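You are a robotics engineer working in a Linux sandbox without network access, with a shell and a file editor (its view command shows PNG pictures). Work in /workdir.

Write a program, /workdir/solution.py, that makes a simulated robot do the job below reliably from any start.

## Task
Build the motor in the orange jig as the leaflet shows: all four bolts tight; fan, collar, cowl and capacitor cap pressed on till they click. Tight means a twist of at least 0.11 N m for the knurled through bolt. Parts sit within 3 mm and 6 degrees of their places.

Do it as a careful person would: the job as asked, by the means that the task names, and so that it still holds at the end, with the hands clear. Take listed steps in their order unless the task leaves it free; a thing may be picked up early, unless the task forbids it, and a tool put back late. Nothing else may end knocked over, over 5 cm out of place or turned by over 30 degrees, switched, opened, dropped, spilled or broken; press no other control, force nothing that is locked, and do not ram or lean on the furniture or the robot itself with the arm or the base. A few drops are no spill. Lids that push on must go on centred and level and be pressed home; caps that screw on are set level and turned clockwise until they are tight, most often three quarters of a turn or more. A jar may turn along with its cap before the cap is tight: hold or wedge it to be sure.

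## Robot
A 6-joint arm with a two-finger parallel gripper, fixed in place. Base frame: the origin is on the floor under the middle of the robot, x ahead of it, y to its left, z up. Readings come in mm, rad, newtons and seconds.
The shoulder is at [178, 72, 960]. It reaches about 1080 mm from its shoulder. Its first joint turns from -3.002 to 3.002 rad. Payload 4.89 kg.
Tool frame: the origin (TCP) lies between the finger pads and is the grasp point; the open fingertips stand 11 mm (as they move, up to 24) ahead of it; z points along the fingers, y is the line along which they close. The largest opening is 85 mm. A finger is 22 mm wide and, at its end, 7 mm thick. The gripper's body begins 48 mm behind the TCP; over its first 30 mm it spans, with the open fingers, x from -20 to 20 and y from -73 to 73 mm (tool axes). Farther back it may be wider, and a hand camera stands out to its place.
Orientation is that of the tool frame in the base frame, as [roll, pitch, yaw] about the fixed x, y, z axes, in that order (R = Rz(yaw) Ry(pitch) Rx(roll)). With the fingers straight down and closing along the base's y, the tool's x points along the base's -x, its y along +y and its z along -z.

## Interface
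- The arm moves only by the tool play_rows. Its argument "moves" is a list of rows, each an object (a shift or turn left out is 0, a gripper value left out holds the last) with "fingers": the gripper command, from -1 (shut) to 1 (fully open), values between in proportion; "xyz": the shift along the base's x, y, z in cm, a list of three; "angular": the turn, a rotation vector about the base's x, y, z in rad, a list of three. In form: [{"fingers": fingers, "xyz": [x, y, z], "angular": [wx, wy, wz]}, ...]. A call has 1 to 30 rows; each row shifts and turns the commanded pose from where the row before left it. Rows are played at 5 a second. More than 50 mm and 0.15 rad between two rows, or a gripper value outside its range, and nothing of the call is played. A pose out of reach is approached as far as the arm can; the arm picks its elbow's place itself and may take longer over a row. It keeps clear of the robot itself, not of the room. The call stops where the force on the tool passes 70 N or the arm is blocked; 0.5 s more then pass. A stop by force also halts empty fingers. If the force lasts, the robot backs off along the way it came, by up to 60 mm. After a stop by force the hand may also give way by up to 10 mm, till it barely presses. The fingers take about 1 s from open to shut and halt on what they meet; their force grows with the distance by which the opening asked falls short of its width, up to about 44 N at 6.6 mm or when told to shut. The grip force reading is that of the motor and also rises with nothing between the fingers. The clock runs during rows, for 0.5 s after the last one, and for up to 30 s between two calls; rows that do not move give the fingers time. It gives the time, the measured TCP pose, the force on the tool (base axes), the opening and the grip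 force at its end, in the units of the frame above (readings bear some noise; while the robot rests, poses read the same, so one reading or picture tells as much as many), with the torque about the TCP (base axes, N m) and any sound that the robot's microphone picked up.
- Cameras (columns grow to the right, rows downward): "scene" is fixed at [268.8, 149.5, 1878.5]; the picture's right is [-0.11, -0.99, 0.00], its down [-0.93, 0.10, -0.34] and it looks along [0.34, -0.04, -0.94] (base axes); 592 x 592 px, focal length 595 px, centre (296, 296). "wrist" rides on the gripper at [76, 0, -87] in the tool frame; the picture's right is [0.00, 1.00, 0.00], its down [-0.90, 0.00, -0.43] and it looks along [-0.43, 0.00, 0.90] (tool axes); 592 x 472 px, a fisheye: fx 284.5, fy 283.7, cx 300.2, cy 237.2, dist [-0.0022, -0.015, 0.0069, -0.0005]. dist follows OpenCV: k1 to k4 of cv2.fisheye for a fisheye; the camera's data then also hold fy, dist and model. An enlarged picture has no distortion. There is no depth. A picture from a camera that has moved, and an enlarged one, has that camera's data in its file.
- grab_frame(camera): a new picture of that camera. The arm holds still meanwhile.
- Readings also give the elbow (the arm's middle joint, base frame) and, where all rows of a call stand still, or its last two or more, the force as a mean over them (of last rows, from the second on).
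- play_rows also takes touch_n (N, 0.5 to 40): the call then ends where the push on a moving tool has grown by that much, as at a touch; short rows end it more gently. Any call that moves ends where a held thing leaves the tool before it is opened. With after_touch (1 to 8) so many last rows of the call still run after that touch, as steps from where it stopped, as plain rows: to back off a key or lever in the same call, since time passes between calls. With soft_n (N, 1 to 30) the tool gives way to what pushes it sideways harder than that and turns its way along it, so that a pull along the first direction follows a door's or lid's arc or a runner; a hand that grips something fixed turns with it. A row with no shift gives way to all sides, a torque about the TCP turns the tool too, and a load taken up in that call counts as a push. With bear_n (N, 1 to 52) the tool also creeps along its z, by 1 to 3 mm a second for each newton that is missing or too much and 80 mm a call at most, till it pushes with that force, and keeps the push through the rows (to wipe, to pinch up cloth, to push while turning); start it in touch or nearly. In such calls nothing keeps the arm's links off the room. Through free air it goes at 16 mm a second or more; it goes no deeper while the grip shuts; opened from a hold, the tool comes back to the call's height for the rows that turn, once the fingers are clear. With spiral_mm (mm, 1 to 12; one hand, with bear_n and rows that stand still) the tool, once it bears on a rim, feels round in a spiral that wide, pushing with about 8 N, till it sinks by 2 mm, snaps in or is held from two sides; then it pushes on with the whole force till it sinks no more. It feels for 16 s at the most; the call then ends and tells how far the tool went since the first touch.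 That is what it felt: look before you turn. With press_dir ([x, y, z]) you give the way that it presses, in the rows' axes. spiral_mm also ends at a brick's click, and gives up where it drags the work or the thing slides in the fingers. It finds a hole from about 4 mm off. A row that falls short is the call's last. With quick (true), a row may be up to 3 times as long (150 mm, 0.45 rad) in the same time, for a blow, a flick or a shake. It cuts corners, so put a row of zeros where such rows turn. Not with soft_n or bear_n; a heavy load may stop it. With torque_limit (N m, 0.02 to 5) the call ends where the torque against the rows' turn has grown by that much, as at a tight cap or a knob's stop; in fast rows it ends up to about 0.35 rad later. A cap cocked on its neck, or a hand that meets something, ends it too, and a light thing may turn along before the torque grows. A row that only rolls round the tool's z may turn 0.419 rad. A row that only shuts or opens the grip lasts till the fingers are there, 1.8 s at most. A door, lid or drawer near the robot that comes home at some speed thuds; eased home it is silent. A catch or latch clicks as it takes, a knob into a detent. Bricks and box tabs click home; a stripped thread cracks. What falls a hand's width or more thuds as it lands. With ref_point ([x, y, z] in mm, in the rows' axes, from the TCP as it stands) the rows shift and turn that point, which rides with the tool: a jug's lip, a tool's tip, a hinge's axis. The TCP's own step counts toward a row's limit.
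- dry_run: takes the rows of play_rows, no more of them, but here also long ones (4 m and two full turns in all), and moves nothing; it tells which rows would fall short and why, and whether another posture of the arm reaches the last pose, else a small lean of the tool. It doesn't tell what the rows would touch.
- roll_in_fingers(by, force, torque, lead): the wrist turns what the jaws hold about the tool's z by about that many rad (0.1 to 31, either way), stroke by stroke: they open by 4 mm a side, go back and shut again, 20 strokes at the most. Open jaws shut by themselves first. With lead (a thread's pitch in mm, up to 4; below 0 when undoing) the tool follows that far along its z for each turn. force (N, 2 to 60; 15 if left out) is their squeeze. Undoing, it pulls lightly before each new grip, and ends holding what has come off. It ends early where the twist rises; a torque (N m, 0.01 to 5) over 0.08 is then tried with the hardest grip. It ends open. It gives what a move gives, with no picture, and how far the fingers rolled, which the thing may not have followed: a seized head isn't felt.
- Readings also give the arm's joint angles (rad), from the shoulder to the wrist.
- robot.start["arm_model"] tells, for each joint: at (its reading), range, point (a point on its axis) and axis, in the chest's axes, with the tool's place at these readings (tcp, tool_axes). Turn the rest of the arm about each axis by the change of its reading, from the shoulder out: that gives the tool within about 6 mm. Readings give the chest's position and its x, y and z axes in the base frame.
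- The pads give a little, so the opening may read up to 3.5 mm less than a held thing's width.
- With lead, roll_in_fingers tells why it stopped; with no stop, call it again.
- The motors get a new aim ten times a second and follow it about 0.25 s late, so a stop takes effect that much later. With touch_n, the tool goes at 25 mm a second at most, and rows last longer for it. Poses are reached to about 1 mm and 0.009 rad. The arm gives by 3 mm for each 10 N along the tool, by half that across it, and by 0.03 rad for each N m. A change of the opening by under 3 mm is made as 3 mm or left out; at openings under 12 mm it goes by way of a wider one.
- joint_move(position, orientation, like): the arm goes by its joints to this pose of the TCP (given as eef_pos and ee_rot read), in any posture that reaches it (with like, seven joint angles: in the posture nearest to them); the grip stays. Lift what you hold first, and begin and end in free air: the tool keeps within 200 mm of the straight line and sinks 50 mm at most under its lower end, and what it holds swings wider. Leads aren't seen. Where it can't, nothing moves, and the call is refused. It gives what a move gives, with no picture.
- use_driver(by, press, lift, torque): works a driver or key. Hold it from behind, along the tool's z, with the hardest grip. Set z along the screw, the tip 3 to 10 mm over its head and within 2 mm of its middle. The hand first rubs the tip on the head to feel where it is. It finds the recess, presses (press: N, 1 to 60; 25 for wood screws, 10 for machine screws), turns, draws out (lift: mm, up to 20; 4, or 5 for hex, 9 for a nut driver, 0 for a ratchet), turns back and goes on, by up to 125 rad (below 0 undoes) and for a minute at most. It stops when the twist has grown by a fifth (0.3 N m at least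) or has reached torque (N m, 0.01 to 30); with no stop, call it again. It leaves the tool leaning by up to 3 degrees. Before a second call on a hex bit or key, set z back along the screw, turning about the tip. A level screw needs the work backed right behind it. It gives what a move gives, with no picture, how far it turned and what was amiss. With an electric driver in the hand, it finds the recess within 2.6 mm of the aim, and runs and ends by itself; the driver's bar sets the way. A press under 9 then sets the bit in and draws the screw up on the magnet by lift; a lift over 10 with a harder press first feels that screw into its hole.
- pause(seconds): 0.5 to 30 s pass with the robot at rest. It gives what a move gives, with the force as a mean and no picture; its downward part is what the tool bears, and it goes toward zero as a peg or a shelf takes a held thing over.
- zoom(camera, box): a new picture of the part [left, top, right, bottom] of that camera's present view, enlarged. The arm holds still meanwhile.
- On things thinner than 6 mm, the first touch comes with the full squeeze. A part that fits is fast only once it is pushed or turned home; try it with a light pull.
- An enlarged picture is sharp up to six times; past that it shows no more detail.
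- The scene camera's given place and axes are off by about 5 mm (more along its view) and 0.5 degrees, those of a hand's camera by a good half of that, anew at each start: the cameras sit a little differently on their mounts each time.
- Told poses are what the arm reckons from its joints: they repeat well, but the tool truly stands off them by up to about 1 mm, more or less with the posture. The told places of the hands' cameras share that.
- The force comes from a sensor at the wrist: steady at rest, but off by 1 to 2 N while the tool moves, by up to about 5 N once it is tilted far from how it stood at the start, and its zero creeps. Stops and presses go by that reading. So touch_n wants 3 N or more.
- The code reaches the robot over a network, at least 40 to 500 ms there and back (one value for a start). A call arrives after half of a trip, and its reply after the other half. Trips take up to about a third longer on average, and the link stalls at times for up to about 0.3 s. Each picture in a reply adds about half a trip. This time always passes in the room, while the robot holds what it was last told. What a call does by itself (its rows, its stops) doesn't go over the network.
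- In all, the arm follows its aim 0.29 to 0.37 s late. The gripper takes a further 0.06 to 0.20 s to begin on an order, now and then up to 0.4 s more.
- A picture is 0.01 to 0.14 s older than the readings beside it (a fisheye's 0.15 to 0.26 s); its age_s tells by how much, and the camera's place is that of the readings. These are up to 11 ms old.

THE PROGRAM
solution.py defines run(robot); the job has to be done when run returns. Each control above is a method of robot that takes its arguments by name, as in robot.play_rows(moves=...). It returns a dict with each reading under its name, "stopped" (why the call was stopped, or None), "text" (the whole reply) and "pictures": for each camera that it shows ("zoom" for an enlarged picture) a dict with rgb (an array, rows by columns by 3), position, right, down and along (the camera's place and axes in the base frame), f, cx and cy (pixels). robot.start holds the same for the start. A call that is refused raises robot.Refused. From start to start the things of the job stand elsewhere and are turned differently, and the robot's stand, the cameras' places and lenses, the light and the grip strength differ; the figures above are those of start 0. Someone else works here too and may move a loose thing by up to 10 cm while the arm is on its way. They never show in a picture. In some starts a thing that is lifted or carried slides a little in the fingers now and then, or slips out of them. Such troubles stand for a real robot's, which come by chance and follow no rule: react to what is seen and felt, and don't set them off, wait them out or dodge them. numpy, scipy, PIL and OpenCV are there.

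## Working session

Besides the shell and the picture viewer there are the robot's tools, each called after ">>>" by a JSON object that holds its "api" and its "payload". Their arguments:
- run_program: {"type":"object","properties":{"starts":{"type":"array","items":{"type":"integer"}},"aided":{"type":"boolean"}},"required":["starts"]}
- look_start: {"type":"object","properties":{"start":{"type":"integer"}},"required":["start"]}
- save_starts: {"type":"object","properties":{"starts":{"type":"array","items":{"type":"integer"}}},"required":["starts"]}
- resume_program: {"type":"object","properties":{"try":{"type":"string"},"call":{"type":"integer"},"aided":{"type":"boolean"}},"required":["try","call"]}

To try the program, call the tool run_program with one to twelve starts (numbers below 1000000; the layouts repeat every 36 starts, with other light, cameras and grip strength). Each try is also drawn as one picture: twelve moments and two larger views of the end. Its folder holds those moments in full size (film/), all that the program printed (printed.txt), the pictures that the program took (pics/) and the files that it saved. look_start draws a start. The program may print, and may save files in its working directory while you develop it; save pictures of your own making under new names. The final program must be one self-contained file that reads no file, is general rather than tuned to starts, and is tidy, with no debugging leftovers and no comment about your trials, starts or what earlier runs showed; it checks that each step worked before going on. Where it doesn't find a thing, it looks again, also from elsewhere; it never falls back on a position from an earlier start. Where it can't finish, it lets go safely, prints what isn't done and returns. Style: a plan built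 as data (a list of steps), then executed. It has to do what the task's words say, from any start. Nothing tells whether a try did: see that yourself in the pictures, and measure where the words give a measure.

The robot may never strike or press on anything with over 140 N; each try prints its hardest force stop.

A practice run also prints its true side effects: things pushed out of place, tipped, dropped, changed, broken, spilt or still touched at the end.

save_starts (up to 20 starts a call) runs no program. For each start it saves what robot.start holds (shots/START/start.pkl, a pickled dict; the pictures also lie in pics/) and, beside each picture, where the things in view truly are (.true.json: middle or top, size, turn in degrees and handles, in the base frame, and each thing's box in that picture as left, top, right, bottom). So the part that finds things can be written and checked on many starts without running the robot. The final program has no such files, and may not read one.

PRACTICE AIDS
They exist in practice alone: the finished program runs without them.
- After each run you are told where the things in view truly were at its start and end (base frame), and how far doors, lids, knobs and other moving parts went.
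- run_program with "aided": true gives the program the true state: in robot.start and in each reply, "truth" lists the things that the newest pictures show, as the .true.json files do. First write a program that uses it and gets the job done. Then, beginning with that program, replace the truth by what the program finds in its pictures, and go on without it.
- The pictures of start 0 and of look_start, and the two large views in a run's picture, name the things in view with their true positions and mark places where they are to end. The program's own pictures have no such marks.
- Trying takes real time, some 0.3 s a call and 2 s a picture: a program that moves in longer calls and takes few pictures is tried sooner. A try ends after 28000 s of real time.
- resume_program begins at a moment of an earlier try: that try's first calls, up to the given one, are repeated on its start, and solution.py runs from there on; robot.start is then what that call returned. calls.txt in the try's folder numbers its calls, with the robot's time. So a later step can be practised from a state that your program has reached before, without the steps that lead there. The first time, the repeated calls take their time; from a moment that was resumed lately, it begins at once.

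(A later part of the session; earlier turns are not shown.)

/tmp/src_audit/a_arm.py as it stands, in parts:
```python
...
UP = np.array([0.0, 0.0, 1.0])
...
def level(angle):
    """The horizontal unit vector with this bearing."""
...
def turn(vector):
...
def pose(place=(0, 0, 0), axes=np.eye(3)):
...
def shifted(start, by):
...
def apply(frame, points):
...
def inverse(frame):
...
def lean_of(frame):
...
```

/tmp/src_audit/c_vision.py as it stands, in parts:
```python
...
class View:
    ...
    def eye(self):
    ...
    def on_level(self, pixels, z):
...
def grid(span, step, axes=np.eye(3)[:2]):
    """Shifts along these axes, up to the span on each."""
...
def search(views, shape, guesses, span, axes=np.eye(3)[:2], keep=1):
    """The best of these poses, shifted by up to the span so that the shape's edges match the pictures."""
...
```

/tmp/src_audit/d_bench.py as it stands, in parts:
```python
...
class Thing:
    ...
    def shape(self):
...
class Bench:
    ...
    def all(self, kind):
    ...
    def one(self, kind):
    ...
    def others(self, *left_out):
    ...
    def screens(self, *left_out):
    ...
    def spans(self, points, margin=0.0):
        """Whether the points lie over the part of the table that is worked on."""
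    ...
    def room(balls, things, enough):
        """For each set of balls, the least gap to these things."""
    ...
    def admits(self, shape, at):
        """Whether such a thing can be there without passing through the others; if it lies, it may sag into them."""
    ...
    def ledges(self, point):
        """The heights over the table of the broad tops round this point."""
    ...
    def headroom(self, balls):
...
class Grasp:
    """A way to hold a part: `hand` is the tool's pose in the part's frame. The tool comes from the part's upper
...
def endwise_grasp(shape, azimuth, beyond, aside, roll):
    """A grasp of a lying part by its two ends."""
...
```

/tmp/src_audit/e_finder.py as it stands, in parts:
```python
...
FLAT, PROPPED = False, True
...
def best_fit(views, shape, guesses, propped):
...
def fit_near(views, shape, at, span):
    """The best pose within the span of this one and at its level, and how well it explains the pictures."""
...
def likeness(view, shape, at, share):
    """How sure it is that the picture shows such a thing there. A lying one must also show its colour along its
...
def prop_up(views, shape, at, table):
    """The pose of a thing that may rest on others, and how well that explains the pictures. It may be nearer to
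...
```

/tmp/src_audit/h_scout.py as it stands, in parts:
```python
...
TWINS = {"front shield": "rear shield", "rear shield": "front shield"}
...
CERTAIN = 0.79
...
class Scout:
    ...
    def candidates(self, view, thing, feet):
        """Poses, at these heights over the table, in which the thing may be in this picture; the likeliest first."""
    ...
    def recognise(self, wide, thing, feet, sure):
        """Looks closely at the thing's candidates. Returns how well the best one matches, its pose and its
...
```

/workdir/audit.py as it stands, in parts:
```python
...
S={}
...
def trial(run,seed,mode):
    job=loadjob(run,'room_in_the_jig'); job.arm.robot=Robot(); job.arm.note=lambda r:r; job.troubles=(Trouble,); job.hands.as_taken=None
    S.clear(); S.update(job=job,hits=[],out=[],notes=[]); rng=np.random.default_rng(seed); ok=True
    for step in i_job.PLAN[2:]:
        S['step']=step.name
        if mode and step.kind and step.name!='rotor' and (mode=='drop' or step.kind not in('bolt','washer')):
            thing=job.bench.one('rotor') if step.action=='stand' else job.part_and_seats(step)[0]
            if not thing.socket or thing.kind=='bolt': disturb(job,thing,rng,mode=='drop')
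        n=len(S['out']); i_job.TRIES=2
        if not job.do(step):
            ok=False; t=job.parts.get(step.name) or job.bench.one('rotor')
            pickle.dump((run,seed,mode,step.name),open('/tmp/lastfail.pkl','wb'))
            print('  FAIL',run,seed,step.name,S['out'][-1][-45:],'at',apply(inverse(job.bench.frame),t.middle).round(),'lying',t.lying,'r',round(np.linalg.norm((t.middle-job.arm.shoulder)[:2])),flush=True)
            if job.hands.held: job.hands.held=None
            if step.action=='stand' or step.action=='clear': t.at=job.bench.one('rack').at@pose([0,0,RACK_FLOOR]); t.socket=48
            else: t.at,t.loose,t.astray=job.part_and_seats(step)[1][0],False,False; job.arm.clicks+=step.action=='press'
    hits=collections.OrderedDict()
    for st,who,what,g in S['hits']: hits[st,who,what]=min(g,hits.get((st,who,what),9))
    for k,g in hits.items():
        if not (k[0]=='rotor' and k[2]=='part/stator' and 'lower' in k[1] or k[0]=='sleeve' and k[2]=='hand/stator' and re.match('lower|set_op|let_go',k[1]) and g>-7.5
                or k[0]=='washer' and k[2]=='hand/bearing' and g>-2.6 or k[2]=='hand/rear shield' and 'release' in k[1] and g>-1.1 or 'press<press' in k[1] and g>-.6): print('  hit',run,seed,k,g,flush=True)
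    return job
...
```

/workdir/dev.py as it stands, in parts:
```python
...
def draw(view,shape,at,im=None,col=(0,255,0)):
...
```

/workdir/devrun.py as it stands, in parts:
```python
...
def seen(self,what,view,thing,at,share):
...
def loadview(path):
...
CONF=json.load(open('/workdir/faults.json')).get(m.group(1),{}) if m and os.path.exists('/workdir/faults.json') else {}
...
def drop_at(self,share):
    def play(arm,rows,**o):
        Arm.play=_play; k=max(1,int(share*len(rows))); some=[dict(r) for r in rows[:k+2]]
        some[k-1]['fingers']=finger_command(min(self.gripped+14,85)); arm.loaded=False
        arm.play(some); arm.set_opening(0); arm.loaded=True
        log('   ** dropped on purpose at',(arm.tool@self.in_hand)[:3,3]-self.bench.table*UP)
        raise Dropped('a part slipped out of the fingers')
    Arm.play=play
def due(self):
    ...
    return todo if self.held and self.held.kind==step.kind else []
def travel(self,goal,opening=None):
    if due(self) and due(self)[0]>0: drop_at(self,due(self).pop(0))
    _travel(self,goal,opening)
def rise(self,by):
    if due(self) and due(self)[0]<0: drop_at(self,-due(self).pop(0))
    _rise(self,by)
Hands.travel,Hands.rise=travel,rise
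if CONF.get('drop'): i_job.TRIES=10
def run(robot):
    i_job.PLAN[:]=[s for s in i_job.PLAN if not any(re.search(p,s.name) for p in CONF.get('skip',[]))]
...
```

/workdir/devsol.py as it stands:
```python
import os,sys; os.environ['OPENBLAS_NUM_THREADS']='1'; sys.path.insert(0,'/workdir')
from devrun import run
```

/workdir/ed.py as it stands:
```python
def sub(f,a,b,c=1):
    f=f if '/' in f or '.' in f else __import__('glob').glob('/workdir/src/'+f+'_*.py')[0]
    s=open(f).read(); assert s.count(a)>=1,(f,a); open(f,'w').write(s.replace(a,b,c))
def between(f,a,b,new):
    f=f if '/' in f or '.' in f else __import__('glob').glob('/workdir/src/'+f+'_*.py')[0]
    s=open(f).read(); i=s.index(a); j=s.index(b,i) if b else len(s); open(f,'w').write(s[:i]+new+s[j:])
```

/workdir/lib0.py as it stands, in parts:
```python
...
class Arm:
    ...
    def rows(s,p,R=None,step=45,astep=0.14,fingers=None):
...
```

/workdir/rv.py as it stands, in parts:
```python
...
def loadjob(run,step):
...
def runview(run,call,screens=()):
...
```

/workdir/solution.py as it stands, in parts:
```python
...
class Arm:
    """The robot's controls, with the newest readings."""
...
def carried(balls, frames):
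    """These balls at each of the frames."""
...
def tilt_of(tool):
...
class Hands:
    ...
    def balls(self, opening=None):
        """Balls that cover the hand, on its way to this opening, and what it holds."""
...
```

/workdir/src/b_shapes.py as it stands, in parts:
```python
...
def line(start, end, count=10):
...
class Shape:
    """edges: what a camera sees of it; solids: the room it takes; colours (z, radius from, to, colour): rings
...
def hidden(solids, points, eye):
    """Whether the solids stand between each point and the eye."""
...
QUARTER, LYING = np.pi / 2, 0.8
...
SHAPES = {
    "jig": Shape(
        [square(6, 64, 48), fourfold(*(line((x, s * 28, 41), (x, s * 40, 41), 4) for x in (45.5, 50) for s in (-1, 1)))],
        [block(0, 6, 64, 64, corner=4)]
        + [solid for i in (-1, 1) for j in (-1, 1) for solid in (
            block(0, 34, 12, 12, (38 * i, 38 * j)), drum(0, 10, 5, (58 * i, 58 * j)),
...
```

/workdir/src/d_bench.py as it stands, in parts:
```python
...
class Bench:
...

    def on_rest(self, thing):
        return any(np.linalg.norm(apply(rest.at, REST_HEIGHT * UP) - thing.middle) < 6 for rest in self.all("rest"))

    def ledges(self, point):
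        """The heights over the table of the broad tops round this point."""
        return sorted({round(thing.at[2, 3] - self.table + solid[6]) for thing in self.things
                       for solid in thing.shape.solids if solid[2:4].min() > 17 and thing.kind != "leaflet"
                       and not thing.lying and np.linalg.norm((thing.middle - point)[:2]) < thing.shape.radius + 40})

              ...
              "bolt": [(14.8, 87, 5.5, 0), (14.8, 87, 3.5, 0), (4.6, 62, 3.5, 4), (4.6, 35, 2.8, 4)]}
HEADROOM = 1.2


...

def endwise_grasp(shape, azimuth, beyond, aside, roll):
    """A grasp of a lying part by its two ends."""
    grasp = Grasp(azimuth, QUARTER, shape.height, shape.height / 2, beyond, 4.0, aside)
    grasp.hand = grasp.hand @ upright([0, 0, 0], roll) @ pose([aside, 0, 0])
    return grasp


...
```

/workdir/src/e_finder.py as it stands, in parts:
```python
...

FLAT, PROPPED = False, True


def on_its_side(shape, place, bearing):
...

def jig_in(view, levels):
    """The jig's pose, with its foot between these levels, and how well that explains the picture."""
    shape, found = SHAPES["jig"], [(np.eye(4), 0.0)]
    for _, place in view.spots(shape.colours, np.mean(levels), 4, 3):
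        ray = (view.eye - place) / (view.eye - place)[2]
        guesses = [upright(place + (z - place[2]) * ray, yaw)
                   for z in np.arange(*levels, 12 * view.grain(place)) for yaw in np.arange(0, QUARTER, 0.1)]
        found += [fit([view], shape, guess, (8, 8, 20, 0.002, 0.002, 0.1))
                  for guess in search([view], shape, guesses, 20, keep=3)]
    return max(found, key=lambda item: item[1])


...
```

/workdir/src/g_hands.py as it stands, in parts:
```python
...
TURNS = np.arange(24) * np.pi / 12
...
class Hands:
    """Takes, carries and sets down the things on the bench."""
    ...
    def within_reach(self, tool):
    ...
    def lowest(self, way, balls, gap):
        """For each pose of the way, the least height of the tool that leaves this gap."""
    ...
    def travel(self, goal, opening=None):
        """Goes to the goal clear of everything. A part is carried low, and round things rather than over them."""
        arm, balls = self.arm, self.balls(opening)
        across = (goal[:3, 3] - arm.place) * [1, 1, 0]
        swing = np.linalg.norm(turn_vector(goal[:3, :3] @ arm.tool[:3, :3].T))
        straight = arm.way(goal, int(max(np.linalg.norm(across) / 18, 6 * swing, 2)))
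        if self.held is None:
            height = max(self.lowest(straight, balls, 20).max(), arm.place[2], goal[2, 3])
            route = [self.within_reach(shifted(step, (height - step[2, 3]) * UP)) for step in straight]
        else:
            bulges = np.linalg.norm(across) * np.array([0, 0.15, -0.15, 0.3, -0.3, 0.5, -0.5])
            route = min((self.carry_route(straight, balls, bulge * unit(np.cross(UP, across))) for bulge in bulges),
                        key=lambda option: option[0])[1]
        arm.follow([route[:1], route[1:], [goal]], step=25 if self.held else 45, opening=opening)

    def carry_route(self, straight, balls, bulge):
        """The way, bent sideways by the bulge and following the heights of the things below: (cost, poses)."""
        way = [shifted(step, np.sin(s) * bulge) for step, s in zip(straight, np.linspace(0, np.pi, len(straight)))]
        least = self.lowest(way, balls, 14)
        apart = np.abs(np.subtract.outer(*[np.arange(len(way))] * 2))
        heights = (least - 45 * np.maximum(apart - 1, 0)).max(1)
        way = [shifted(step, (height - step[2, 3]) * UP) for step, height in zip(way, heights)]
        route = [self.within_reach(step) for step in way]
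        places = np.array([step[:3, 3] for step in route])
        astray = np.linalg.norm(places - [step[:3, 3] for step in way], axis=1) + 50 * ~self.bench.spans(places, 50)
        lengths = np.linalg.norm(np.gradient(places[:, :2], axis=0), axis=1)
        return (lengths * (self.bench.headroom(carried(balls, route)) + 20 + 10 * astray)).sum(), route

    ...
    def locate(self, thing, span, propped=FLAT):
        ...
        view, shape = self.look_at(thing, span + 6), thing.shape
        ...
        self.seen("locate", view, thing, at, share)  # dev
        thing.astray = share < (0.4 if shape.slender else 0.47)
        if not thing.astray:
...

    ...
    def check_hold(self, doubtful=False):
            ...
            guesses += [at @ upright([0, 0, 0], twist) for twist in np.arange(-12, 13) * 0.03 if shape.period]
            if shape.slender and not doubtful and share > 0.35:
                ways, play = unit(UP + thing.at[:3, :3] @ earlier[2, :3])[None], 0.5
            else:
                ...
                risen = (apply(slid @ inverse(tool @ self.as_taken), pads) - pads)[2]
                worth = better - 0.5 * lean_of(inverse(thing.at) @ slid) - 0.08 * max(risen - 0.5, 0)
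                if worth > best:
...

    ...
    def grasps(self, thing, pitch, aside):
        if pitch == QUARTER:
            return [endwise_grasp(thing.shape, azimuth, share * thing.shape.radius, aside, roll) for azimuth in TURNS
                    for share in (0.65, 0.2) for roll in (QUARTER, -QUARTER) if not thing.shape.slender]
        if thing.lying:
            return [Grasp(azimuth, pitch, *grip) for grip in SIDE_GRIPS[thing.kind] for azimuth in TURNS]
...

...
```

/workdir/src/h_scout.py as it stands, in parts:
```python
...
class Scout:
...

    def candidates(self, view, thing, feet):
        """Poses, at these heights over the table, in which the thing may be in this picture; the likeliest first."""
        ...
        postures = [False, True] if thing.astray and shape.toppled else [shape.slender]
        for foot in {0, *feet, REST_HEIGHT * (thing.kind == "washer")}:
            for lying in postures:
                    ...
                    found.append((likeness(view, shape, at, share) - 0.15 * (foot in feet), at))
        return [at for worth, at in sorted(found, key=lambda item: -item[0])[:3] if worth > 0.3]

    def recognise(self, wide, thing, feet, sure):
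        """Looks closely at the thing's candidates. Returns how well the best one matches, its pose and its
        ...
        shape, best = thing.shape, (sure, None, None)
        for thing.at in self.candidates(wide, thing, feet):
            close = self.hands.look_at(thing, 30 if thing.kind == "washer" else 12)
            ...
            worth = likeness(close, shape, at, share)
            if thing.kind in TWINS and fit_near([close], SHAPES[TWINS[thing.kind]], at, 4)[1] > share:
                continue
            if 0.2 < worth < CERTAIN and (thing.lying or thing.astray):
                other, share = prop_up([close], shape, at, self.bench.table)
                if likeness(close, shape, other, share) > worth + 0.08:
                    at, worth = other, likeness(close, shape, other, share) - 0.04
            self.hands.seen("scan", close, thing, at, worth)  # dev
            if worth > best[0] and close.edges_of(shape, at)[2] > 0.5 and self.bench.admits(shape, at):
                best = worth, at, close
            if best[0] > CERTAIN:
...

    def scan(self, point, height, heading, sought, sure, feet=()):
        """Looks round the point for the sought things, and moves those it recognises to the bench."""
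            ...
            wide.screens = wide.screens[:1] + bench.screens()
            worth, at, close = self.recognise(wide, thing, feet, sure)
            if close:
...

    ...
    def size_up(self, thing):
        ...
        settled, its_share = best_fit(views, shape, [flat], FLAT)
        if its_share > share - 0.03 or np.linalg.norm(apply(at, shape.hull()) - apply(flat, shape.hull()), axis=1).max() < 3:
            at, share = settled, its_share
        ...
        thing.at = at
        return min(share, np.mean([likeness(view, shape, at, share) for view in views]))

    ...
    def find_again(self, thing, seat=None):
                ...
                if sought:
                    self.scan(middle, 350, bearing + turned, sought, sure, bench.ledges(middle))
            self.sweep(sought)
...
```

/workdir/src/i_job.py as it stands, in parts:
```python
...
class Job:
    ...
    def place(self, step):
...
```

View /tmp/m.png

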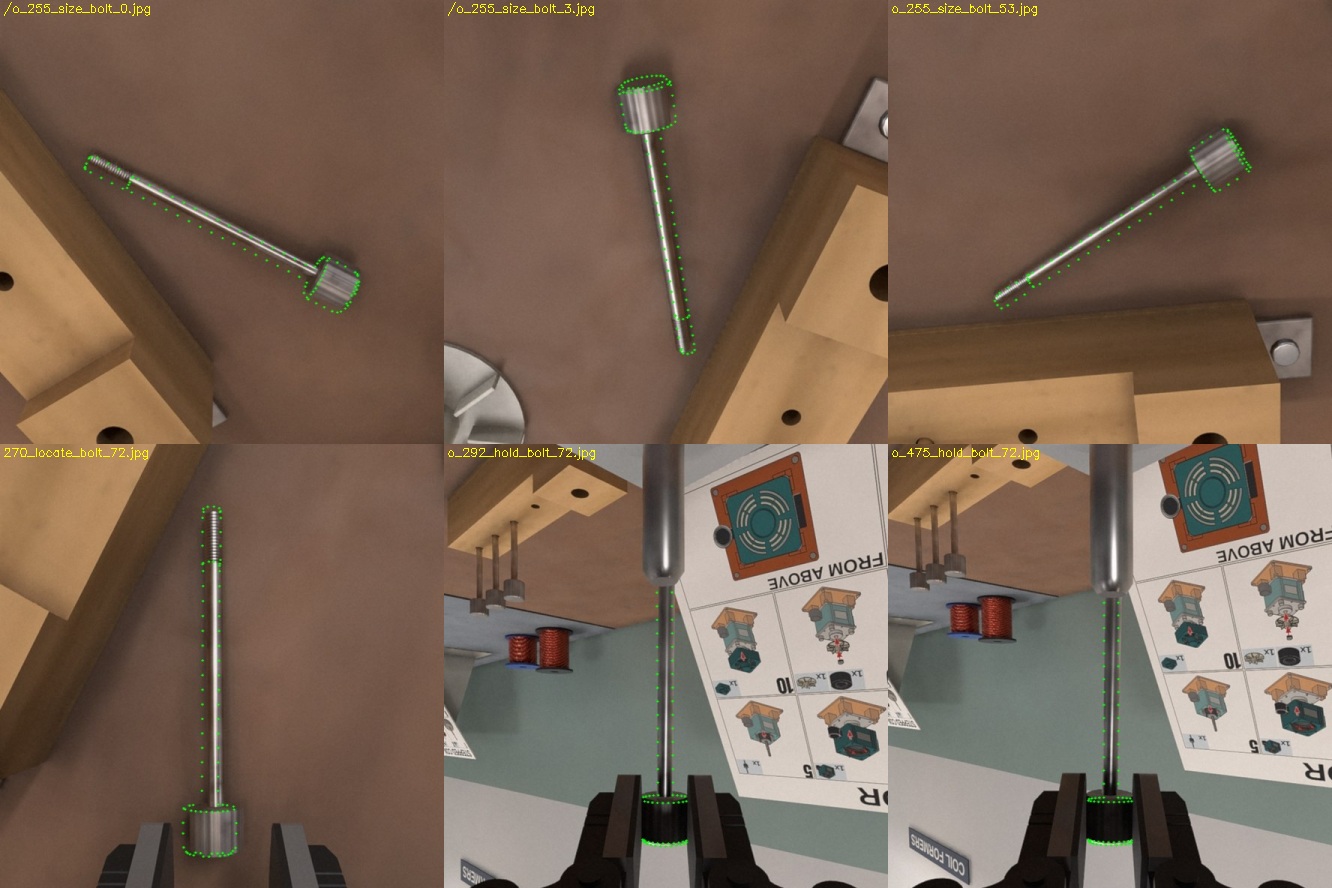

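```bash
cd /workdir && cat > t35.py <<'EOF'
from rv import *
import collections
kindw=sys.argv[1]
items=[]
for f in sorted(glob.glob('runs/04[2]*/v/*.pkl')+glob.glob('runs/03[689]*/v/*.pkl')):
    if 'hold' in f: continue
    try: v,kind,at0,at,tool=loadview(f)
    except Exception as e: continue
    if kind==kindw and lean_of(at)>LYING: items.append((f,v,at))
print(len(items),collections.Counter(f.split('/')[1] for f,_,_ in items))
sh=SHAPES[kindw]; base=list(sh.flanks); solids=sh.solids.copy()
import b_shapes
def outline(self,eye,k):
    edges=[self.edges]; n=len(self.edges); real=[self.edges]
    for radius,z0,z1 in self.flanks:
        spread=np.arccos(min(radius/max(np.hypot(eye[0],eye[1]),1e-6),1))
        if np.hypot(eye[0],eye[1])>0.2*abs(eye[2]-z1) and spread>0.5:
            if radius<5: spread=spread*k
            for side in (-spread,spread):
                foot=radius*level(np.arctan2(eye[1],eye[0])+side)
                edges.append(line(foot+z0*UP,foot+z1*UP,int(np.clip((z1-z0)/2.5,4,16))))
    edges=np.vstack(edges); return edges[~hidden(self.solids,edges[:,:3],eye)]
for k in (1,0.6,0.5,0.42,0.35,0.28):
    Shape.outline=lambda self,eye: outline(self,eye,k)
    res=collections.defaultdict(list)
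    for f,v,at in items:
        table=loadjob(f.split('/')[1],'parts').bench.table if 0 else None
        a,s=fit_near([v],sh,at,4); res[f.split('/')[1]].append(s)
    print(k,'%.2f'%np.mean(sum(res.values(),[])),{r[-8:]:round(float(np.mean(x)),2) for r,x in res.items()})
EOF
python3 t35.py bolt; python3 t35.py rotor | cut -c1-250; grep -h "hold.* bolt" runs/042_start182/log.txt | sed -n 2,14p | cut -c1-170
```

```text
159 Counter({'042_start182': 46, '036_start8': 38, '036_start5': 33, '042_start185': 25, '042_start180': 9, '039_start111': 4, '038_start74': 2, '038_start84': 2})
1 0.49 {'6_start5': 0.48, '6_start8': 0.49, '_start74': 0.52, '_start84': 0.62, 'start111': 0.51, 'start180': 0.52, 'start182': 0.47, 'start185': 0.52}
0.6 0.53 {'6_start5': 0.52, '6_start8': 0.54, '_start74': 0.55, '_start84': 0.64, 'start111': 0.46, 'start180': 0.53, 'start182': 0.49, 'start185': 0.61}
0.5 0.54 {'6_start5': 0.51, '6_start8': 0.56, '_start74': 0.7, '_start84': 0.6, 'start111': 0.48, 'start180': 0.57, 'start182': 0.5, 'start185': 0.58}
0.42 0.51 {'6_start5': 0.51, '6_start8': 0.51, '_start74': 0.54, '_start84': 0.49, 'start111': 0.49, 'start180': 0.5, 'start182': 0.49, 'start185': 0.55}
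0.35 0.53 {'6_start5': 0.54, '6_start8': 0.51, '_start74': 0.55, '_start84': 0.53, 'start111': 0.5, 'start180': 0.49, 'start182': 0.52, 'start185': 0.56}
0.28 0.53 {'6_start5': 0.53, '6_start8': 0.53, '_start74': 0.65, '_start84': 0.57, 'start111': 0.46, 'start180': 0.51, 'start182': 0.53, 'start185': 0.55}
44 Counter({'038_start4': 5, '039_start124': 4, '036_start4': 3, '039_start115': 3, '042_start199': 3, '036_start2': 2, '036_start5': 2, '036_start6': 2, '038_start74': 2, '038_start82': 2, '038_start84': 2, '039_start4': 2, '042_start184': 2, '042_s
1 0.59 {'6_start2': 0.56, '6_start4': 0.57, '6_start5': 0.55, '6_start6': 0.54, '8_start4': 0.51, '_start74': 0.6, '_start81': 0.6, '_start82': 0.61, '_start84': 0.63, '_start87': 0.65, 'start109': 0.6, 'start111': 0.62, 'start113': 0.81, 'start115':
0.6 0.56 {'6_start2': 0.51, '6_start4': 0.62, '6_start5': 0.57, '6_start6': 0.51, '8_start4': 0.56, '_start74': 0.51, '_start81': 0.6, '_start82': 0.56, '_start84': 0.48, '_start87': 0.6, 'start109': 0.58, 'start111': 0.57, 'start113': 0.66, 'start11
0.5 0.55 {'6_start2': 0.59, '6_start4': 0.53, '6_start5': 0.64, '6_start6': 0.44, '8_start4': 0.52, '_start74': 0.62, '_start81': 0.48, '_start82': 0.56, '_start84': 0.48, '_start87': 0.7, 'start109': 0.53, 'start111': 0.59, 'start113': 0.63, 'start1
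0.42 0.53 {'6_start2': 0.52, '6_start4': 0.57, '6_start5': 0.55, '6_start6': 0.52, '8_start4': 0.52, '_start74': 0.57, '_start81': 0.5, '_start82': 0.44, '_start84': 0.51, '_start87': 0.5, 'start109': 0.51, 'start111': 0.62, 'start113': 0.63, 'start1
0.35 0.53 {'6_start2': 0.54, '6_start4': 0.51, '6_start5': 0.57, '6_start6': 0.45, '8_start4': 0.49, '_start74': 0.55, '_start81': 0.52, '_start82': 0.51, '_start84': 0.44, '_start87': 0.62, 'start109': 0.49, 'start111': 0.57, 'start113': 0.69, 'star
0.28 0.53 {'6_start2': 0.53, '6_start4': 0.52, '6_start5': 0.57, '6_start6': 0.45, '8_start4': 0.5, '_start74': 0.59, '_start81': 0.63, '_start82': 0.48, '_start84': 0.4, '_start87': 0.63, 'start109': 0.53, 'start111': 0.49, 'start113': 0.62, 'start1
   #290 hold-loose bolt: moved [ -3.56   0.79 -16.69] [ 3.4 11.5 -0.1] share 0.52 at [624.2 407.3   0.1] 
   #290 hold-loose bolt: moved [ -3.04   0.77 -16.63] [ 2.9 10.   0. ] share 0.55 at [624.7 407.3   0.2] 
   #290 hold-loose bolt: moved [ -2.04   0.75 -11.57] [2.2 7.8 0.3] share 0.46 at [625.7 407.3   5.3] 
   #290 hold-loose bolt: moved [-0.75  0.41 -5.38] [1.  3.6 0.3] share 0.60 at [627.  406.9  11.4] 
   #290 hold bolt: moved [-0.75  0.41 -5.38] [1.  3.6 0.3] share 0.60 at [627.  406.9  11.4] ERR [ 0.6 -0.7 -3.2] tilt 86
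   #292 hold-loose bolt: moved [14.27  0.32  1.25] [ 0.5 -9.4 -0.3] share 0.49 at [485.7 523.5 133.5] 
   #292 hold-loose bolt: moved [15.36  0.32  1.2 ] [  0.6 -10.1  -0.3] share 0.50 at [486.8 523.5 133.4] 
   #292 hold-loose bolt: moved [6.1  0.21 0.67] [ 0.3 -3.8 -0.2] share 0.47 at [477.5 523.4 132.9] 
   #292 hold-loose bolt: moved [13.75  0.38  1.15] [ 0.6 -8.8 -0.3] share 0.44 at [485.2 523.6 133.4] 
   #292 hold bolt: moved [ 0.01 -0.17  0.02] [-0.1  0.   0.1] share 0.51 at [471.4 523.  132.2] ERR [ 2.6 -0.8 -0.8] tilt 4
   #295 hold-loose bolt: moved [13.9  -0.09  1.3 ] [ 0.  -9.2 -0.2] share 0.32 at [485.3 522.3 119.3] 
   #295 hold-loose bolt: moved [12.57 -0.32  1.04] [-0.2 -8.4 -0.1] share 0.34 at [483.9 522.  119.1] 
   #295 hold-loose bolt: moved [15.15 -0.34  1.37] [ -0.2 -10.1  -0.1] share 0.35 at [486.5 522.  119.4] 
```

```bash
cd /workdir && python3 - <<'EOF'
from ed import *
sub('g','''                worth = better - 0.5 * lean_of(inverse(thing.at) @ slid) - 0.08 * max(risen - 0.5, 0)''','''                worth = better - (2.5 if wary else 0.5) * lean_of(inverse(thing.at) @ slid) - 0.08 * max(risen - 0.5, 0)''')
sub('g','''            if shape.slender and not doubtful and share > 0.35:
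''','''            wary = shape.slender and not doubtful and share > 0.3
            if wary:
''')
sub('g','''thing.astray = share < (0.4 if shape.slender else 0.47)''','''thing.astray = share < 0.47 - SHINY * shape.slender * (1 + thing.lying)''')
sub('e','''FLAT, PROPPED = False, True
''','''FLAT, PROPPED = False, True
SHINY = 0.07  # the slender parts mirror what is round them, and show this much less of their edges
''')
sub('h','''        if its_share > share - 0.03 or np''','''        unsupported = not self.bench.holds_up(thing, at)
        if its_share > share - 0.03 - 0.12 * unsupported or np''')
sub('h','return min(share, np.mean(','return min(share + SHINY * shape.slender, np.mean(')
sub('d','''    def on_rest(self''','''    def holds_up(self, thing, at):
        """Whether the thing, in this pose, would lean on another one without sinking into the table."""
        hull = np.pad(apply(at, thing.shape.hull()), ((0, 0), (0, 1)))
        return self.headroom(hull) > -2 and self.room(hull, self.others(thing), 9) < 8

    def on_rest(self''')
EOF
grep zoom runs/042_start187/calls.txt | sed -n '45,75p' | cut -c1-100 | tr '\n' ';'; cat dev.py | head -40
```

```text
62 108.1 s zoom;63 108.3 s zoom;64 108.5 s zoom;66 111.5 s zoom;67 111.8 s zoom;68 112.0 s zoom;69 112.2 s zoom;71 115.6 s zoom;72 116.0 s zoom;73 116.2 s zoom;74 116.5 s zoom;76 119.9 s zoom;77 120.2 s zoom;78 120.4 s zoom;79 120.7 s zoom;80 121.1 s zoom;81 121.3 s zoom;83 124.9 s zoom;85 128.4 s zoom;87 133.6 s zoom;89 140.7 s zoom;90 141.0 s zoom;91 141.2 s zoom;92 141.4 s zoom;94 144.3 s zoom;95 144.6 s zoom;96 144.8 s zoom;97 145.1 s zoom;99 148.5 s zoom;100 150.0 s zoom;102 157.2 s zoom;import sys,pickle,glob,time; sys.path.insert(0,'/workdir/src'); sys.path.insert(0,'/workdir')
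from i_job import *
from mont import mont
np.set_printoptions(suppress=True,precision=2,linewidth=200)
NAMES={'ball bearing':'bearing','red fibre washer':'washer','brass spacer sleeve':'sleeve','black fan collar':'collar','white run capacitor':'capacitor','white cooling fan':'fan','front end shield':'front shield','rear end shield':'rear shield','teal fan cowl':'cowl','motor rotor':'rotor','teal motor stator':'stator','knurled through bolt':'bolt','black capacitor cap':'cap'}
def true_pose(t):
    n=NAMES[t['name']]; y=np.radians(t['yaw']); c=np.array(t['centre'],float)
    if n=='rotor': return None
    T=upright([c[0],c[1],t['foot_top_z'][0]],y)
    return T@pose([-11.5,0,0]) if n=='stator' else T
def draw(view,shape,at,im=None,col=(0,255,0)):
    if im is None: im=view.rgb[:,:,::-1].copy()
    p,a,_=view.edges_of(shape,at)
    for u in view.pixels(p): cv2.circle(im,(int(u[0]*16),int(u[1]*16)),16,col,-1,cv2.LINE_AA,4)
    return im
```

```bash
cd /workdir && python3 - <<'EOF'
from ed import *
sub('e','''def jig_in(''','''def tumbled(view, shape, place, levels):
    """The pose of a thing, seen about this place, that may lean far and lie at any of these levels."""
    ray, leans = (view.eye - place) / (view.eye - place)[2], grid(0.6, 0.24)
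    guesses = [pose(place + (z - place[2]) * ray, turn(lean) @ turn(yaw * UP)) @ pose(-shape.colours[0][0] * UP)
               for z in levels for lean in leans[np.linalg.norm(leans, axis=1) < LYING]
               for yaw in np.arange(0, min(shape.period, QUARTER) or 1e-3, 8 / shape.radius)]
    return best_fit([view], shape, search([view], shape, guesses, 16, keep=12), PROPPED)


def jig_in(''')
EOF
cat > t36.py <<'EOF'
from rv import *
run='042_start187'; job=loadjob(run,'front_shield'); b=job.bench; th=b.one('front shield'); sh=th.shape
zs=[int(l.split()[0]) for l in open(f'runs/{run}/calls.txt') if 'zoom' in l]
ims=[]
for c in [z for z in zs if 116<z<135]:
    v=runview(run,c,b.screens(th))
    if v.f>700: continue
    t=time.time()
    spots=v.spots(sh.colours[:1]+sh.colours[-1:],b.table+20,3,8)
    print(c,round(v.f),[(round(float(s),2),p.round()[:2]) for s,p in spots[:4]])
    p=min(spots,key=lambda s:np.linalg.norm(s[1][:2]-[432,552]))[1]+sh.colours[0][0]*UP
    at,share=tumbled(v,sh,p,b.table+np.array([15,40,65]))
    print('  ',apply(at,[0,0,7]).round(),np.degrees(lean_of(at)).round(),round(share,2),round(time.time()-t,1))
    at,share=prop_up([v],sh,at,b.table)
    print('  ',apply(at,[0,0,7]).round(),np.degrees(lean_of(at)).round(),round(share,2),round(time.time()-t,1))
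    ims.append(f'/tmp/t{c}.jpg'); cv2.imwrite(ims[-1],draw(v,sh,at))
print(ims)
EOF
python3 t36.py
```

```text
118 286 [(0.56, array([756., 592.])), (0.55, array([567., 796.])), (0.47, array([663., 706.])), (0.45, array([615., 688.]))]
   [432. 553. 780.] 41.0 0.67 9.7
   [432. 553. 778.] 39.0 0.85 10.4
120 286 [(0.57, array([520., 845.])), (0.56, array([421., 560.])), (0.56, array([523., 884.])), (0.5, array([541., 923.]))]
   [431. 552. 777.] 39.0 0.86 10.0
   [431. 553. 775.] 38.0 0.86 10.7
125 286 [(0.55, array([568., 796.])), (0.54, array([757., 592.])), (0.49, array([682., 670.])), (0.47, array([634., 646.]))]
   [646. 654. 754.] 41.0 0.54 11.7
   [646. 654. 754.] 41.0 0.0 12.3
127 286 [(0.81, array([423., 559.])), (0.6, array([771., 601.])), (0.54, array([921., 691.])), (0.52, array([780., 868.]))]
   [431. 554. 777.] 38.0 0.84 9.9
   [431. 554. 776.] 38.0 0.85 10.6
129 343 [(0.73, array([183., 727.])), (0.56, array([660., 703.])), (0.53, array([570., 796.])), (0.52, array([ 762., 1021.]))]
   [597. 688. 780.] 43.0 0.52 9.4
   [597. 688. 780.] 43.0 0.0 9.9
131 354 [(0.67, array([171., 739.])), (0.56, array([579., 922.])), (0.51, array([ 573., 1120.])), (0.49, array([510., 859.]))]
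   [482. 840. 779.] 44.0 0.46 8.1
   [482. 840. 779.] 44.0 0.0 8.5
133 287 [(0.98, array([155., 728.])), (0.64, array([614., 689.])), (0.5, array([ 41., 614.])), (0.5, array([551., 899.]))]
   [550. 683. 804.] 41.0 0.52 7.7
   [550. 683. 804.] 41.0 0.0 8.1
['/tmp/t118.jpg', '/tmp/t120.jpg', '/tmp/t125.jpg', '/tmp/t127.jpg', '/tmp/t129.jpg', '/tmp/t131.jpg', '/tmp/t133.jpg']
```

```bash
cd /workdir && python3 - <<'EOF'
from ed import *
sub('h','''        return [at for worth, at in sorted(found, key=lambda item: -item[0])[:3] if worth > 0.3]
''','''        if feet and shape.radius > 30 and all(worth < 0.6 for worth, _ in found):
            levels, middle = bench.table + np.arange(15, max(feet) + 61, 25), view.on_level(view.centre, bench.table)
            near = [place for _, place in view.spots(shape.colours[:1] + shape.colours[-1:], levels.mean(), 3, 25)
                    if np.linalg.norm((place - middle)[:2]) < 130]
            found += [tumbled(view, shape, place + shape.colours[0][0] * UP, levels)[::-1] for place in near[:2]]
        return [at for worth, at in sorted(found, key=lambda item: -item[0])[:3] if worth > 0.3]
''')
between('h','''            if thing.kind in TWINS and''','''            self.hands.seen("scan"''','''            if 0.2 < worth < CERTAIN and (thing.lying or thing.astray):
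                other, share = prop_up([close], shape, at, self.bench.table)
                if likeness(close, shape, other, share) > worth + 0.08:
                    at, worth = other, likeness(close, shape, other, share) - 0.04
            if thing.kind in TWINS and fit_near([close], SHAPES[TWINS[thing.kind]], at, 4)[1] > worth:
                continue
''')
sub('d','''        """The heights over the table of the broad tops round this point."""
        return sorted({round''','''        """The heights over the table at which a part may lie round this point: on a small one, or on a broad top."""
        return sorted({9} | {round''')
EOF
cat > t37.py <<'EOF'
from rv import *
run=sys.argv[1]; job=loadjob(run,sys.argv[2].replace(' ','_')); b=job.bench; th=b.one(sys.argv[2]); b.things.remove(th); th.astray=True
for c in map(int,sys.argv[3:]):
    v=runview(run,c,b.screens()); t=time.time()
    feet=b.ledges(b.frame[:3,3])
    print(c,feet,v.on_level(v.centre,b.table).round(),[(apply(at,[0,0,7]).round(),np.degrees(lean_of(at)).round(),b.admits(th.shape,at)) for at in job.scout.candidates(v,th,feet)],round(time.time()-t))
EOF
python3 t37.py 042_start187 "front shield" 118 120 122; grep -n "zoom" runs/042_start187/calls.txt | sed -n '80,86p' | tr '\n' ';'
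```

```text
118 [6, 9, 40, 52] [519. 637. 740.] [(array([432., 553., 779.]), np.float64(40.0), np.True_), (array([621., 699., 752.]), np.float64(43.0), np.False_), (array([430., 563., 753.]), np.float64(0.0), np.False_)] 27
120 [6, 9, 40, 52] [436. 651. 740.] [(array([431., 552., 777.]), np.float64(39.0), np.True_), (array([423., 565., 753.]), np.float64(0.0), np.False_), (array([423., 564., 756.]), np.float64(0.0), np.False_)] 14
122 [6, 9, 40, 52] [436. 651. 740.] [] 0
120:120 184.9 s zoom;121:121 186.2 s zoom;122:122 186.5 s zoom;123:123 186.7 s zoom;125:125 191.5 s zoom;127:127 195.4 s zoom;129:129 199.5 s zoom;
```

```bash
cd /workdir && python3 - <<'EOF'
from ed import *
between('h','    def candidates(self','        for foot in {0','''    def candidates(self, view, thing, lost_at):
        """Poses in which the thing may be in this picture, the likeliest first. Near where it was lost, it may also
        rest on others."""
        shape, bench, found = thing.shape, self.bench, []
        feet = () if lost_at is None else bench.ledges(lost_at)
        postures = [False, True] if thing.astray and shape.toppled else [shape.slender]
''')
between('h','            levels, middle = bench.table','            found += [tumbled','''            levels = bench.table + np.arange(15, max(feet) + 61, 25)
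            near = [place for _, place in view.spots(shape.colours[:1] + shape.colours[-1:], levels.mean(), 3, 25)
                    if np.linalg.norm((place - lost_at)[:2]) < 130]
''')
sub('h','def recognise(self, wide, thing, feet, sure)','def recognise(self, wide, thing, lost_at, sure)')
sub('h','self.candidates(wide, thing, feet)','self.candidates(wide, thing, lost_at)')
sub('h','sought, sure, feet=()):','sought, sure, lost_at=None):')
sub('h','self.recognise(wide, thing, feet, sure)','self.recognise(wide, thing, lost_at, sure)')
sub('h','sought, sure, bench.ledges(middle))','sought, sure, middle)')
sub('d','''HEADROOM = 1.2
''','''# By two end faces of a part that lies: the width, the place along its axis, and how far the fingers pass the axis.
FACE_GRIPS = {"rotor": [(37, 69.5, -7)], "bolt": [(12.3, 87, -3.2)], "sleeve": [(19, 9.5, 5.2), (19, 9.5, 1.6)],
              "capacitor": [(55, 27.5, 8), (55, 27.5, 2.5)], "collar": [(9, 4.5, 5.5), (9, 4.5, 1.7)],
              "cap": [(14.3, 7, 8.8), (14.3, 7, 2.7)]}
HEADROOM = 1.2
''')
between('d','def endwise_grasp','    grasp.hand = grasp.hand @','''def endwise_grasp(azimuth, grip, aside, roll):
    """A grasp of a lying part with the fingers closing along its axis."""
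    grasp = Grasp(azimuth, QUARTER, *grip, 4.0, aside)
''')
between('g','            return [endwise_grasp(','        if thing.lying:','''            return [endwise_grasp(azimuth, grip, aside, roll) for grip in FACE_GRIPS[thing.kind] for azimuth in TURNS
                    for roll in (QUARTER, -QUARTER)]
''')
sub('t37.py','job.scout.candidates(v,th,feet)','job.scout.candidates(v,th,np.array([460,559,790.]))')
sub('audit.py',"for k,g in hits.items():\n","for k,g in hits.items():\n        if k[2]=='reach' or re.search('release|let_go',k[1]) and k[2] in('hand/stator','hand/rear shield'): continue\n")
EOF
python3 t37.py 042_start187 "front shield" 118 120 | cut -c1-200
(timeout 520 python3 audit.py drop 0 1 > /tmp/a_drop0.txt 2>&1 &) ; timeout 520 python3 audit.py drop 1 2 > /tmp/a_drop1.txt 2>&1; sleep 2; cat /tmp/a_drop0.txt /tmp/a_drop1.txt | grep -E "FAIL|hit|Error" | grep -v "hand/table\|'lower" | cut -c1-170 | head -30; grep -c "s {" /tmp/a_drop0.txt /tmp/a_drop1.txt
```

```text
118 [6, 9, 40, 52] [519. 637. 740.] [(array([432., 553., 779.]), np.float64(40.0), np.True_), (array([585., 661., 755.]), np.float64(48.0), np.False_), (array([430., 563., 753.]), np.float64(0.0), np.
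120 [6, 9, 40, 52] [436. 651. 740.] [(array([431., 552., 777.]), np.float64(39.0), np.True_), (array([587., 659., 754.]), np.float64(41.0), np.False_), (array([423., 565., 753.]), np.float64(0.0), np.
  hit 040_start150 6 ('room in the jig', 'straddle<straddle<take', 'hand/jig') -0.2
  FAIL 040_start10 10 collar collar: there is no room to take the collar at [  64. -138.    9.] lying True r 692
  hit 042_start184 104 ('sleeve', 'set_opening<take<set_aside', 'hand/cap') -0.4
  hit 040_start150 106 ('room in the jig', 'straddle<straddle<take', 'hand/jig') -0.2
  hit 042_start191 111 ('bolt 3', 'travel<straddle<straddle', 'hand/rotor') -1.6
/tmp/a_drop0.txt:11
/tmp/a_drop1.txt:12
```

```bash
cd /workdir && pgrep -fa audit.py; cmp solution.py old/built_041.py && echo "solution.py = built_041"
cat > t38.py <<'EOF'
from audit import *
_f=Arm.follow
def follow(arm,legs,**k):
    n=len(S['hits']); t0=arm.tool; w0=arm.opening; _f(arm,legs,**k)
    if any(h[2]==sys.argv[5] and h[0]==sys.argv[4] for h in S['hits'][n:]):
        job=S['job']; h=job.hands; F=inverse(job.bench.frame); B=h.balls()
        print('opening',w0,arm.opening,[len(l) for l in legs])
        for p in [t0]+sum(legs,[]): print(apply(F,p[:3,3]).round(),'tilt',round(tilt_of(p),2),np.round(job.bench.room(carried(B,[p]),job.bench.others(h.held),30),1))
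        sys.exit()
Arm.follow=follow
trial(sys.argv[1],int(sys.argv[2]),sys.argv[3] if sys.argv[3]!='plain' else None)
EOF
timeout 300 python3 t38.py 042_start191 111 drop "bolt 3" hand/rotor | tail -22
```

```text
solution.py = built_041
[ 15.  62. 174.] tilt 1.08 [23.3]
[ 16.  44. 174.] tilt 1.05 [14.1]
[ 16.  27. 174.] tilt 1.01 [0.3]
[ 25.  10. 174.] tilt 0.97 [1.4]
[ 33.  -7. 174.] tilt 0.93 [11.4]
[ 45. -24. 174.] tilt 0.89 [16.6]
[ 62. -42. 174.] tilt 0.85 [20.6]
[ 82. -60. 174.] tilt 0.81 [30.]
[ 95. -79. 174.] tilt 0.77 [30.]
[ 99. -97. 174.] tilt 0.74 [30.]
[ 104. -115.  174.] tilt 0.7 [30.]
[ 108. -133.  174.] tilt 0.66 [30.]
[ 113. -152.  174.] tilt 0.62 [30.]
[ 117. -170.  174.] tilt 0.58 [30.]
[ 122. -188.  174.] tilt 0.54 [30.]
[ 126. -206.  174.] tilt 0.5 [30.]
[ 131. -224.  174.] tilt 0.46 [30.]
[ 135. -243.  174.] tilt 0.43 [30.]
[ 140. -261.  174.] tilt 0.39 [30.]
[ 144. -279.  174.] tilt 0.35 [30.]
[ 149. -297.  174.] tilt 0.31 [30.]
[ 149. -297.   92.] tilt 0.31 [17.2]
```

```bash
cd /workdir && python3 - <<'EOF'
from ed import *
sub('g','''            height = max(self.lowest(straight, balls, 20).max(), arm.place[2], goal[2, 3])
            route = [self.within_reach(shifted(step, (height - step[2, 3]) * UP)) for step in straight]
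''','''            route = self.lifted(straight, balls, 20, 0, max(arm.place[2], goal[2, 3]))
''')
between('g','    def carry_route(','        lengths = ','''    def lifted(self, way, balls, gap, steepness, heights):
        """The way, raised from these heights to leave the gap, and drawn in where it would be out of reach."""
        route, apart = way, np.abs(np.subtract.outer(*[np.arange(len(way))] * 2))
        for _ in range(2):
            least = self.lowest(route, balls, gap)
            heights = np.maximum(heights, (least - steepness * np.maximum(apart - 1, 0)).max(1))
            raised = [shifted(step, (height - step[2, 3]) * UP) for step, height in zip(way, heights)]
            route = [self.within_reach(step) for step in raised]
            if np.allclose(route, raised):
                break
        return route

    def carry_route(self, straight, balls, bulge):
        """The way, bent sideways by the bulge and following the heights of the things below: (cost, poses)."""
        way = [shifted(step, np.sin(s) * bulge) for step, s in zip(straight, np.linspace(0, np.pi, len(straight)))]
        route = self.lifted(way, balls, 14, 45, self.bench.table)
        places = np.array([step[:3, 3] for step in route])
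        astray = np.linalg.norm((places - np.array(way)[:, :3, 3])[:, :2], axis=1) + 50 * ~self.bench.spans(places, 50)
''')
sub('devrun.py','''def travel(self,goal,opening=None):
    if due(self) and due(self)[0]>0: drop_at(self,due(self).pop(0))
''','''def travel(self,goal,opening=None):
    far=np.linalg.norm((goal[:3,3]-self.arm.place)[:2])
    if due(self) and 0<due(self)[0]<=1: drop_at(self,due(self).pop(0))
    elif due(self) and 1<due(self)[0]<far-30 and np.linalg.norm((goal[:2,3]-self.bench.frame[:2,3]))<90: drop_at(self,due(self).pop(0))
''')
sub('devrun.py','''k=max(1,int(share*len(rows))); some=[dict(r) for r in rows[:k+2]]
''','''k=max(1,int(share*len(rows)))
        if share>1:
            xy=np.cumsum([r['xyz'][:2] for r in rows],0)*10; k=1+int(np.argmax(np.linalg.norm(xy-xy[-1],axis=1)<share+12))
        some=[dict(r) for r in rows[:k+(2 if share<=1 else 0)]]
''')
sub('devrun.py','''if CONF.get('drop'): i_job.TRIES=10
''','''if CONF.get('drop'): i_job.TRIES=CONF.get('tries',8)
_choose=Hands.choose_grasp
def choose(self,thing,seats,release,others=None,suits=lambda g:True):
    if thing.lying and thing.kind in CONF.get('endwise',[]):
        if release!=1.0: return None,None
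        got=_choose(self,thing,seats,release,others,lambda g:g.pitch==QUARTER)
        if got[0] and len(seats)>1: CONF['endwise'].remove(thing.kind)
        return got
    return _choose(self,thing,seats,release,others,suits)
Hands.choose_grasp=choose
''')
EOF
timeout 200 python3 t38.py 042_start191 111 drop "bolt 3" hand/rotor | tail -3 | cut -c1-150
(timeout 330 python3 audit.py plain 0 1 > /tmp/a_plain.txt 2>&1 &) ; timeout 330 python3 audit.py drop 2 3 > /tmp/a_drop1.txt 2>&1; sleep 2; cat /tmp/a_plain.txt /tmp/a_drop1.txt | grep -E "FAIL|hit|Error" | grep -v "hand/table\|'lower" | cut -c1-170 | head -30; grep -c "s {" /tmp/a_plain.txt /tmp/a_drop1.txt
```

```text
  hit 042_start191 111 ('bolt 3', 'lower<lower<bring', 'hand/rear shield') -2.8
  hit 042_start191 111 ('bolt 4', 'lower<lower<bring', 'hand/rear shield') -4.0
  hit 042_start191 111 ('collar', 'lower<lower<bring', 'hand/fan') -0.3
  hit 040_start150 6 ('room in the jig', 'straddle<straddle<take', 'hand/jig') -0.2
  FAIL 042_start185 205 front shield ld: there is no room to take the front shield at [224. 425.   7.] lying False r 1070
  hit 040_start150 206 ('room in the jig', 'straddle<straddle<take', 'hand/jig') -0.2
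/tmp/a_plain.txt:20
/tmp/a_drop1.txt:7
```

```bash
cd /workdir && cat > faults.json <<'EOF'
{"216": {"drop": {"front shield":[40,30,22], "stator":[40,25]}, "until": "stator", "tries": 6},
"217": {"drop": {"front shield":[50,33], "stator":[55,15]}, "until": "stator", "tries": 5},
"218": {"drop": {"bolt 1":[0.2], "bolt 2":[0.5], "bolt 3":[0.4], "bolt 4":[0.6]}, "endwise":["bolt","bolt"], "until": "bolt 4"},
"219": {"drop": {"rear shield":[45,30,20]}, "endwise":["rotor"], "until": "rear shield", "tries": 6},
"220": {"skip": ["bolt"], "drop": {"rear shield":[55,35], "fan":[40,25], "cowl":[45,25]}, "tries": 5},
"221": {"skip": ["bolt"], "drop": {"fan":[50,30,15], "cowl":[60,35,15]}, "tries": 6},
"223": {"drop": {"front shield":[0.7], "front bearing":[40,20]}, "until": "front bearing", "tries": 5},
"224": {"skip": ["bolt"], "drop": {"sleeve":[0.4,0.5], "collar":[0.5,0.6], "capacitor":[0.5], "capacitor cap":[0.5,0.6]}, "endwise":["sleeve","collar","capacitor","cap"]},
"226": {"drop": {"bolt 1":[0.15], "bolt 2":[0.3], "bolt 3":[60], "bolt 4":[30]}, "endwise":["bolt"], "until": "bolt 4", "tries": 6},
"228": {"skip": ["bolt"], "drop": {"sleeve":[50], "rear bearing":[50], "washer":[50], "collar":[40], "capacitor":[30], "capacitor cap":[25]}, "tries": 4}}
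EOF
pkill -f audit.py; cp devsol.py solution.py; python3 -c "
import sys; sys.path.insert(0,'/workdir'); import devrun; print('ok')"
```

```text
ok
```

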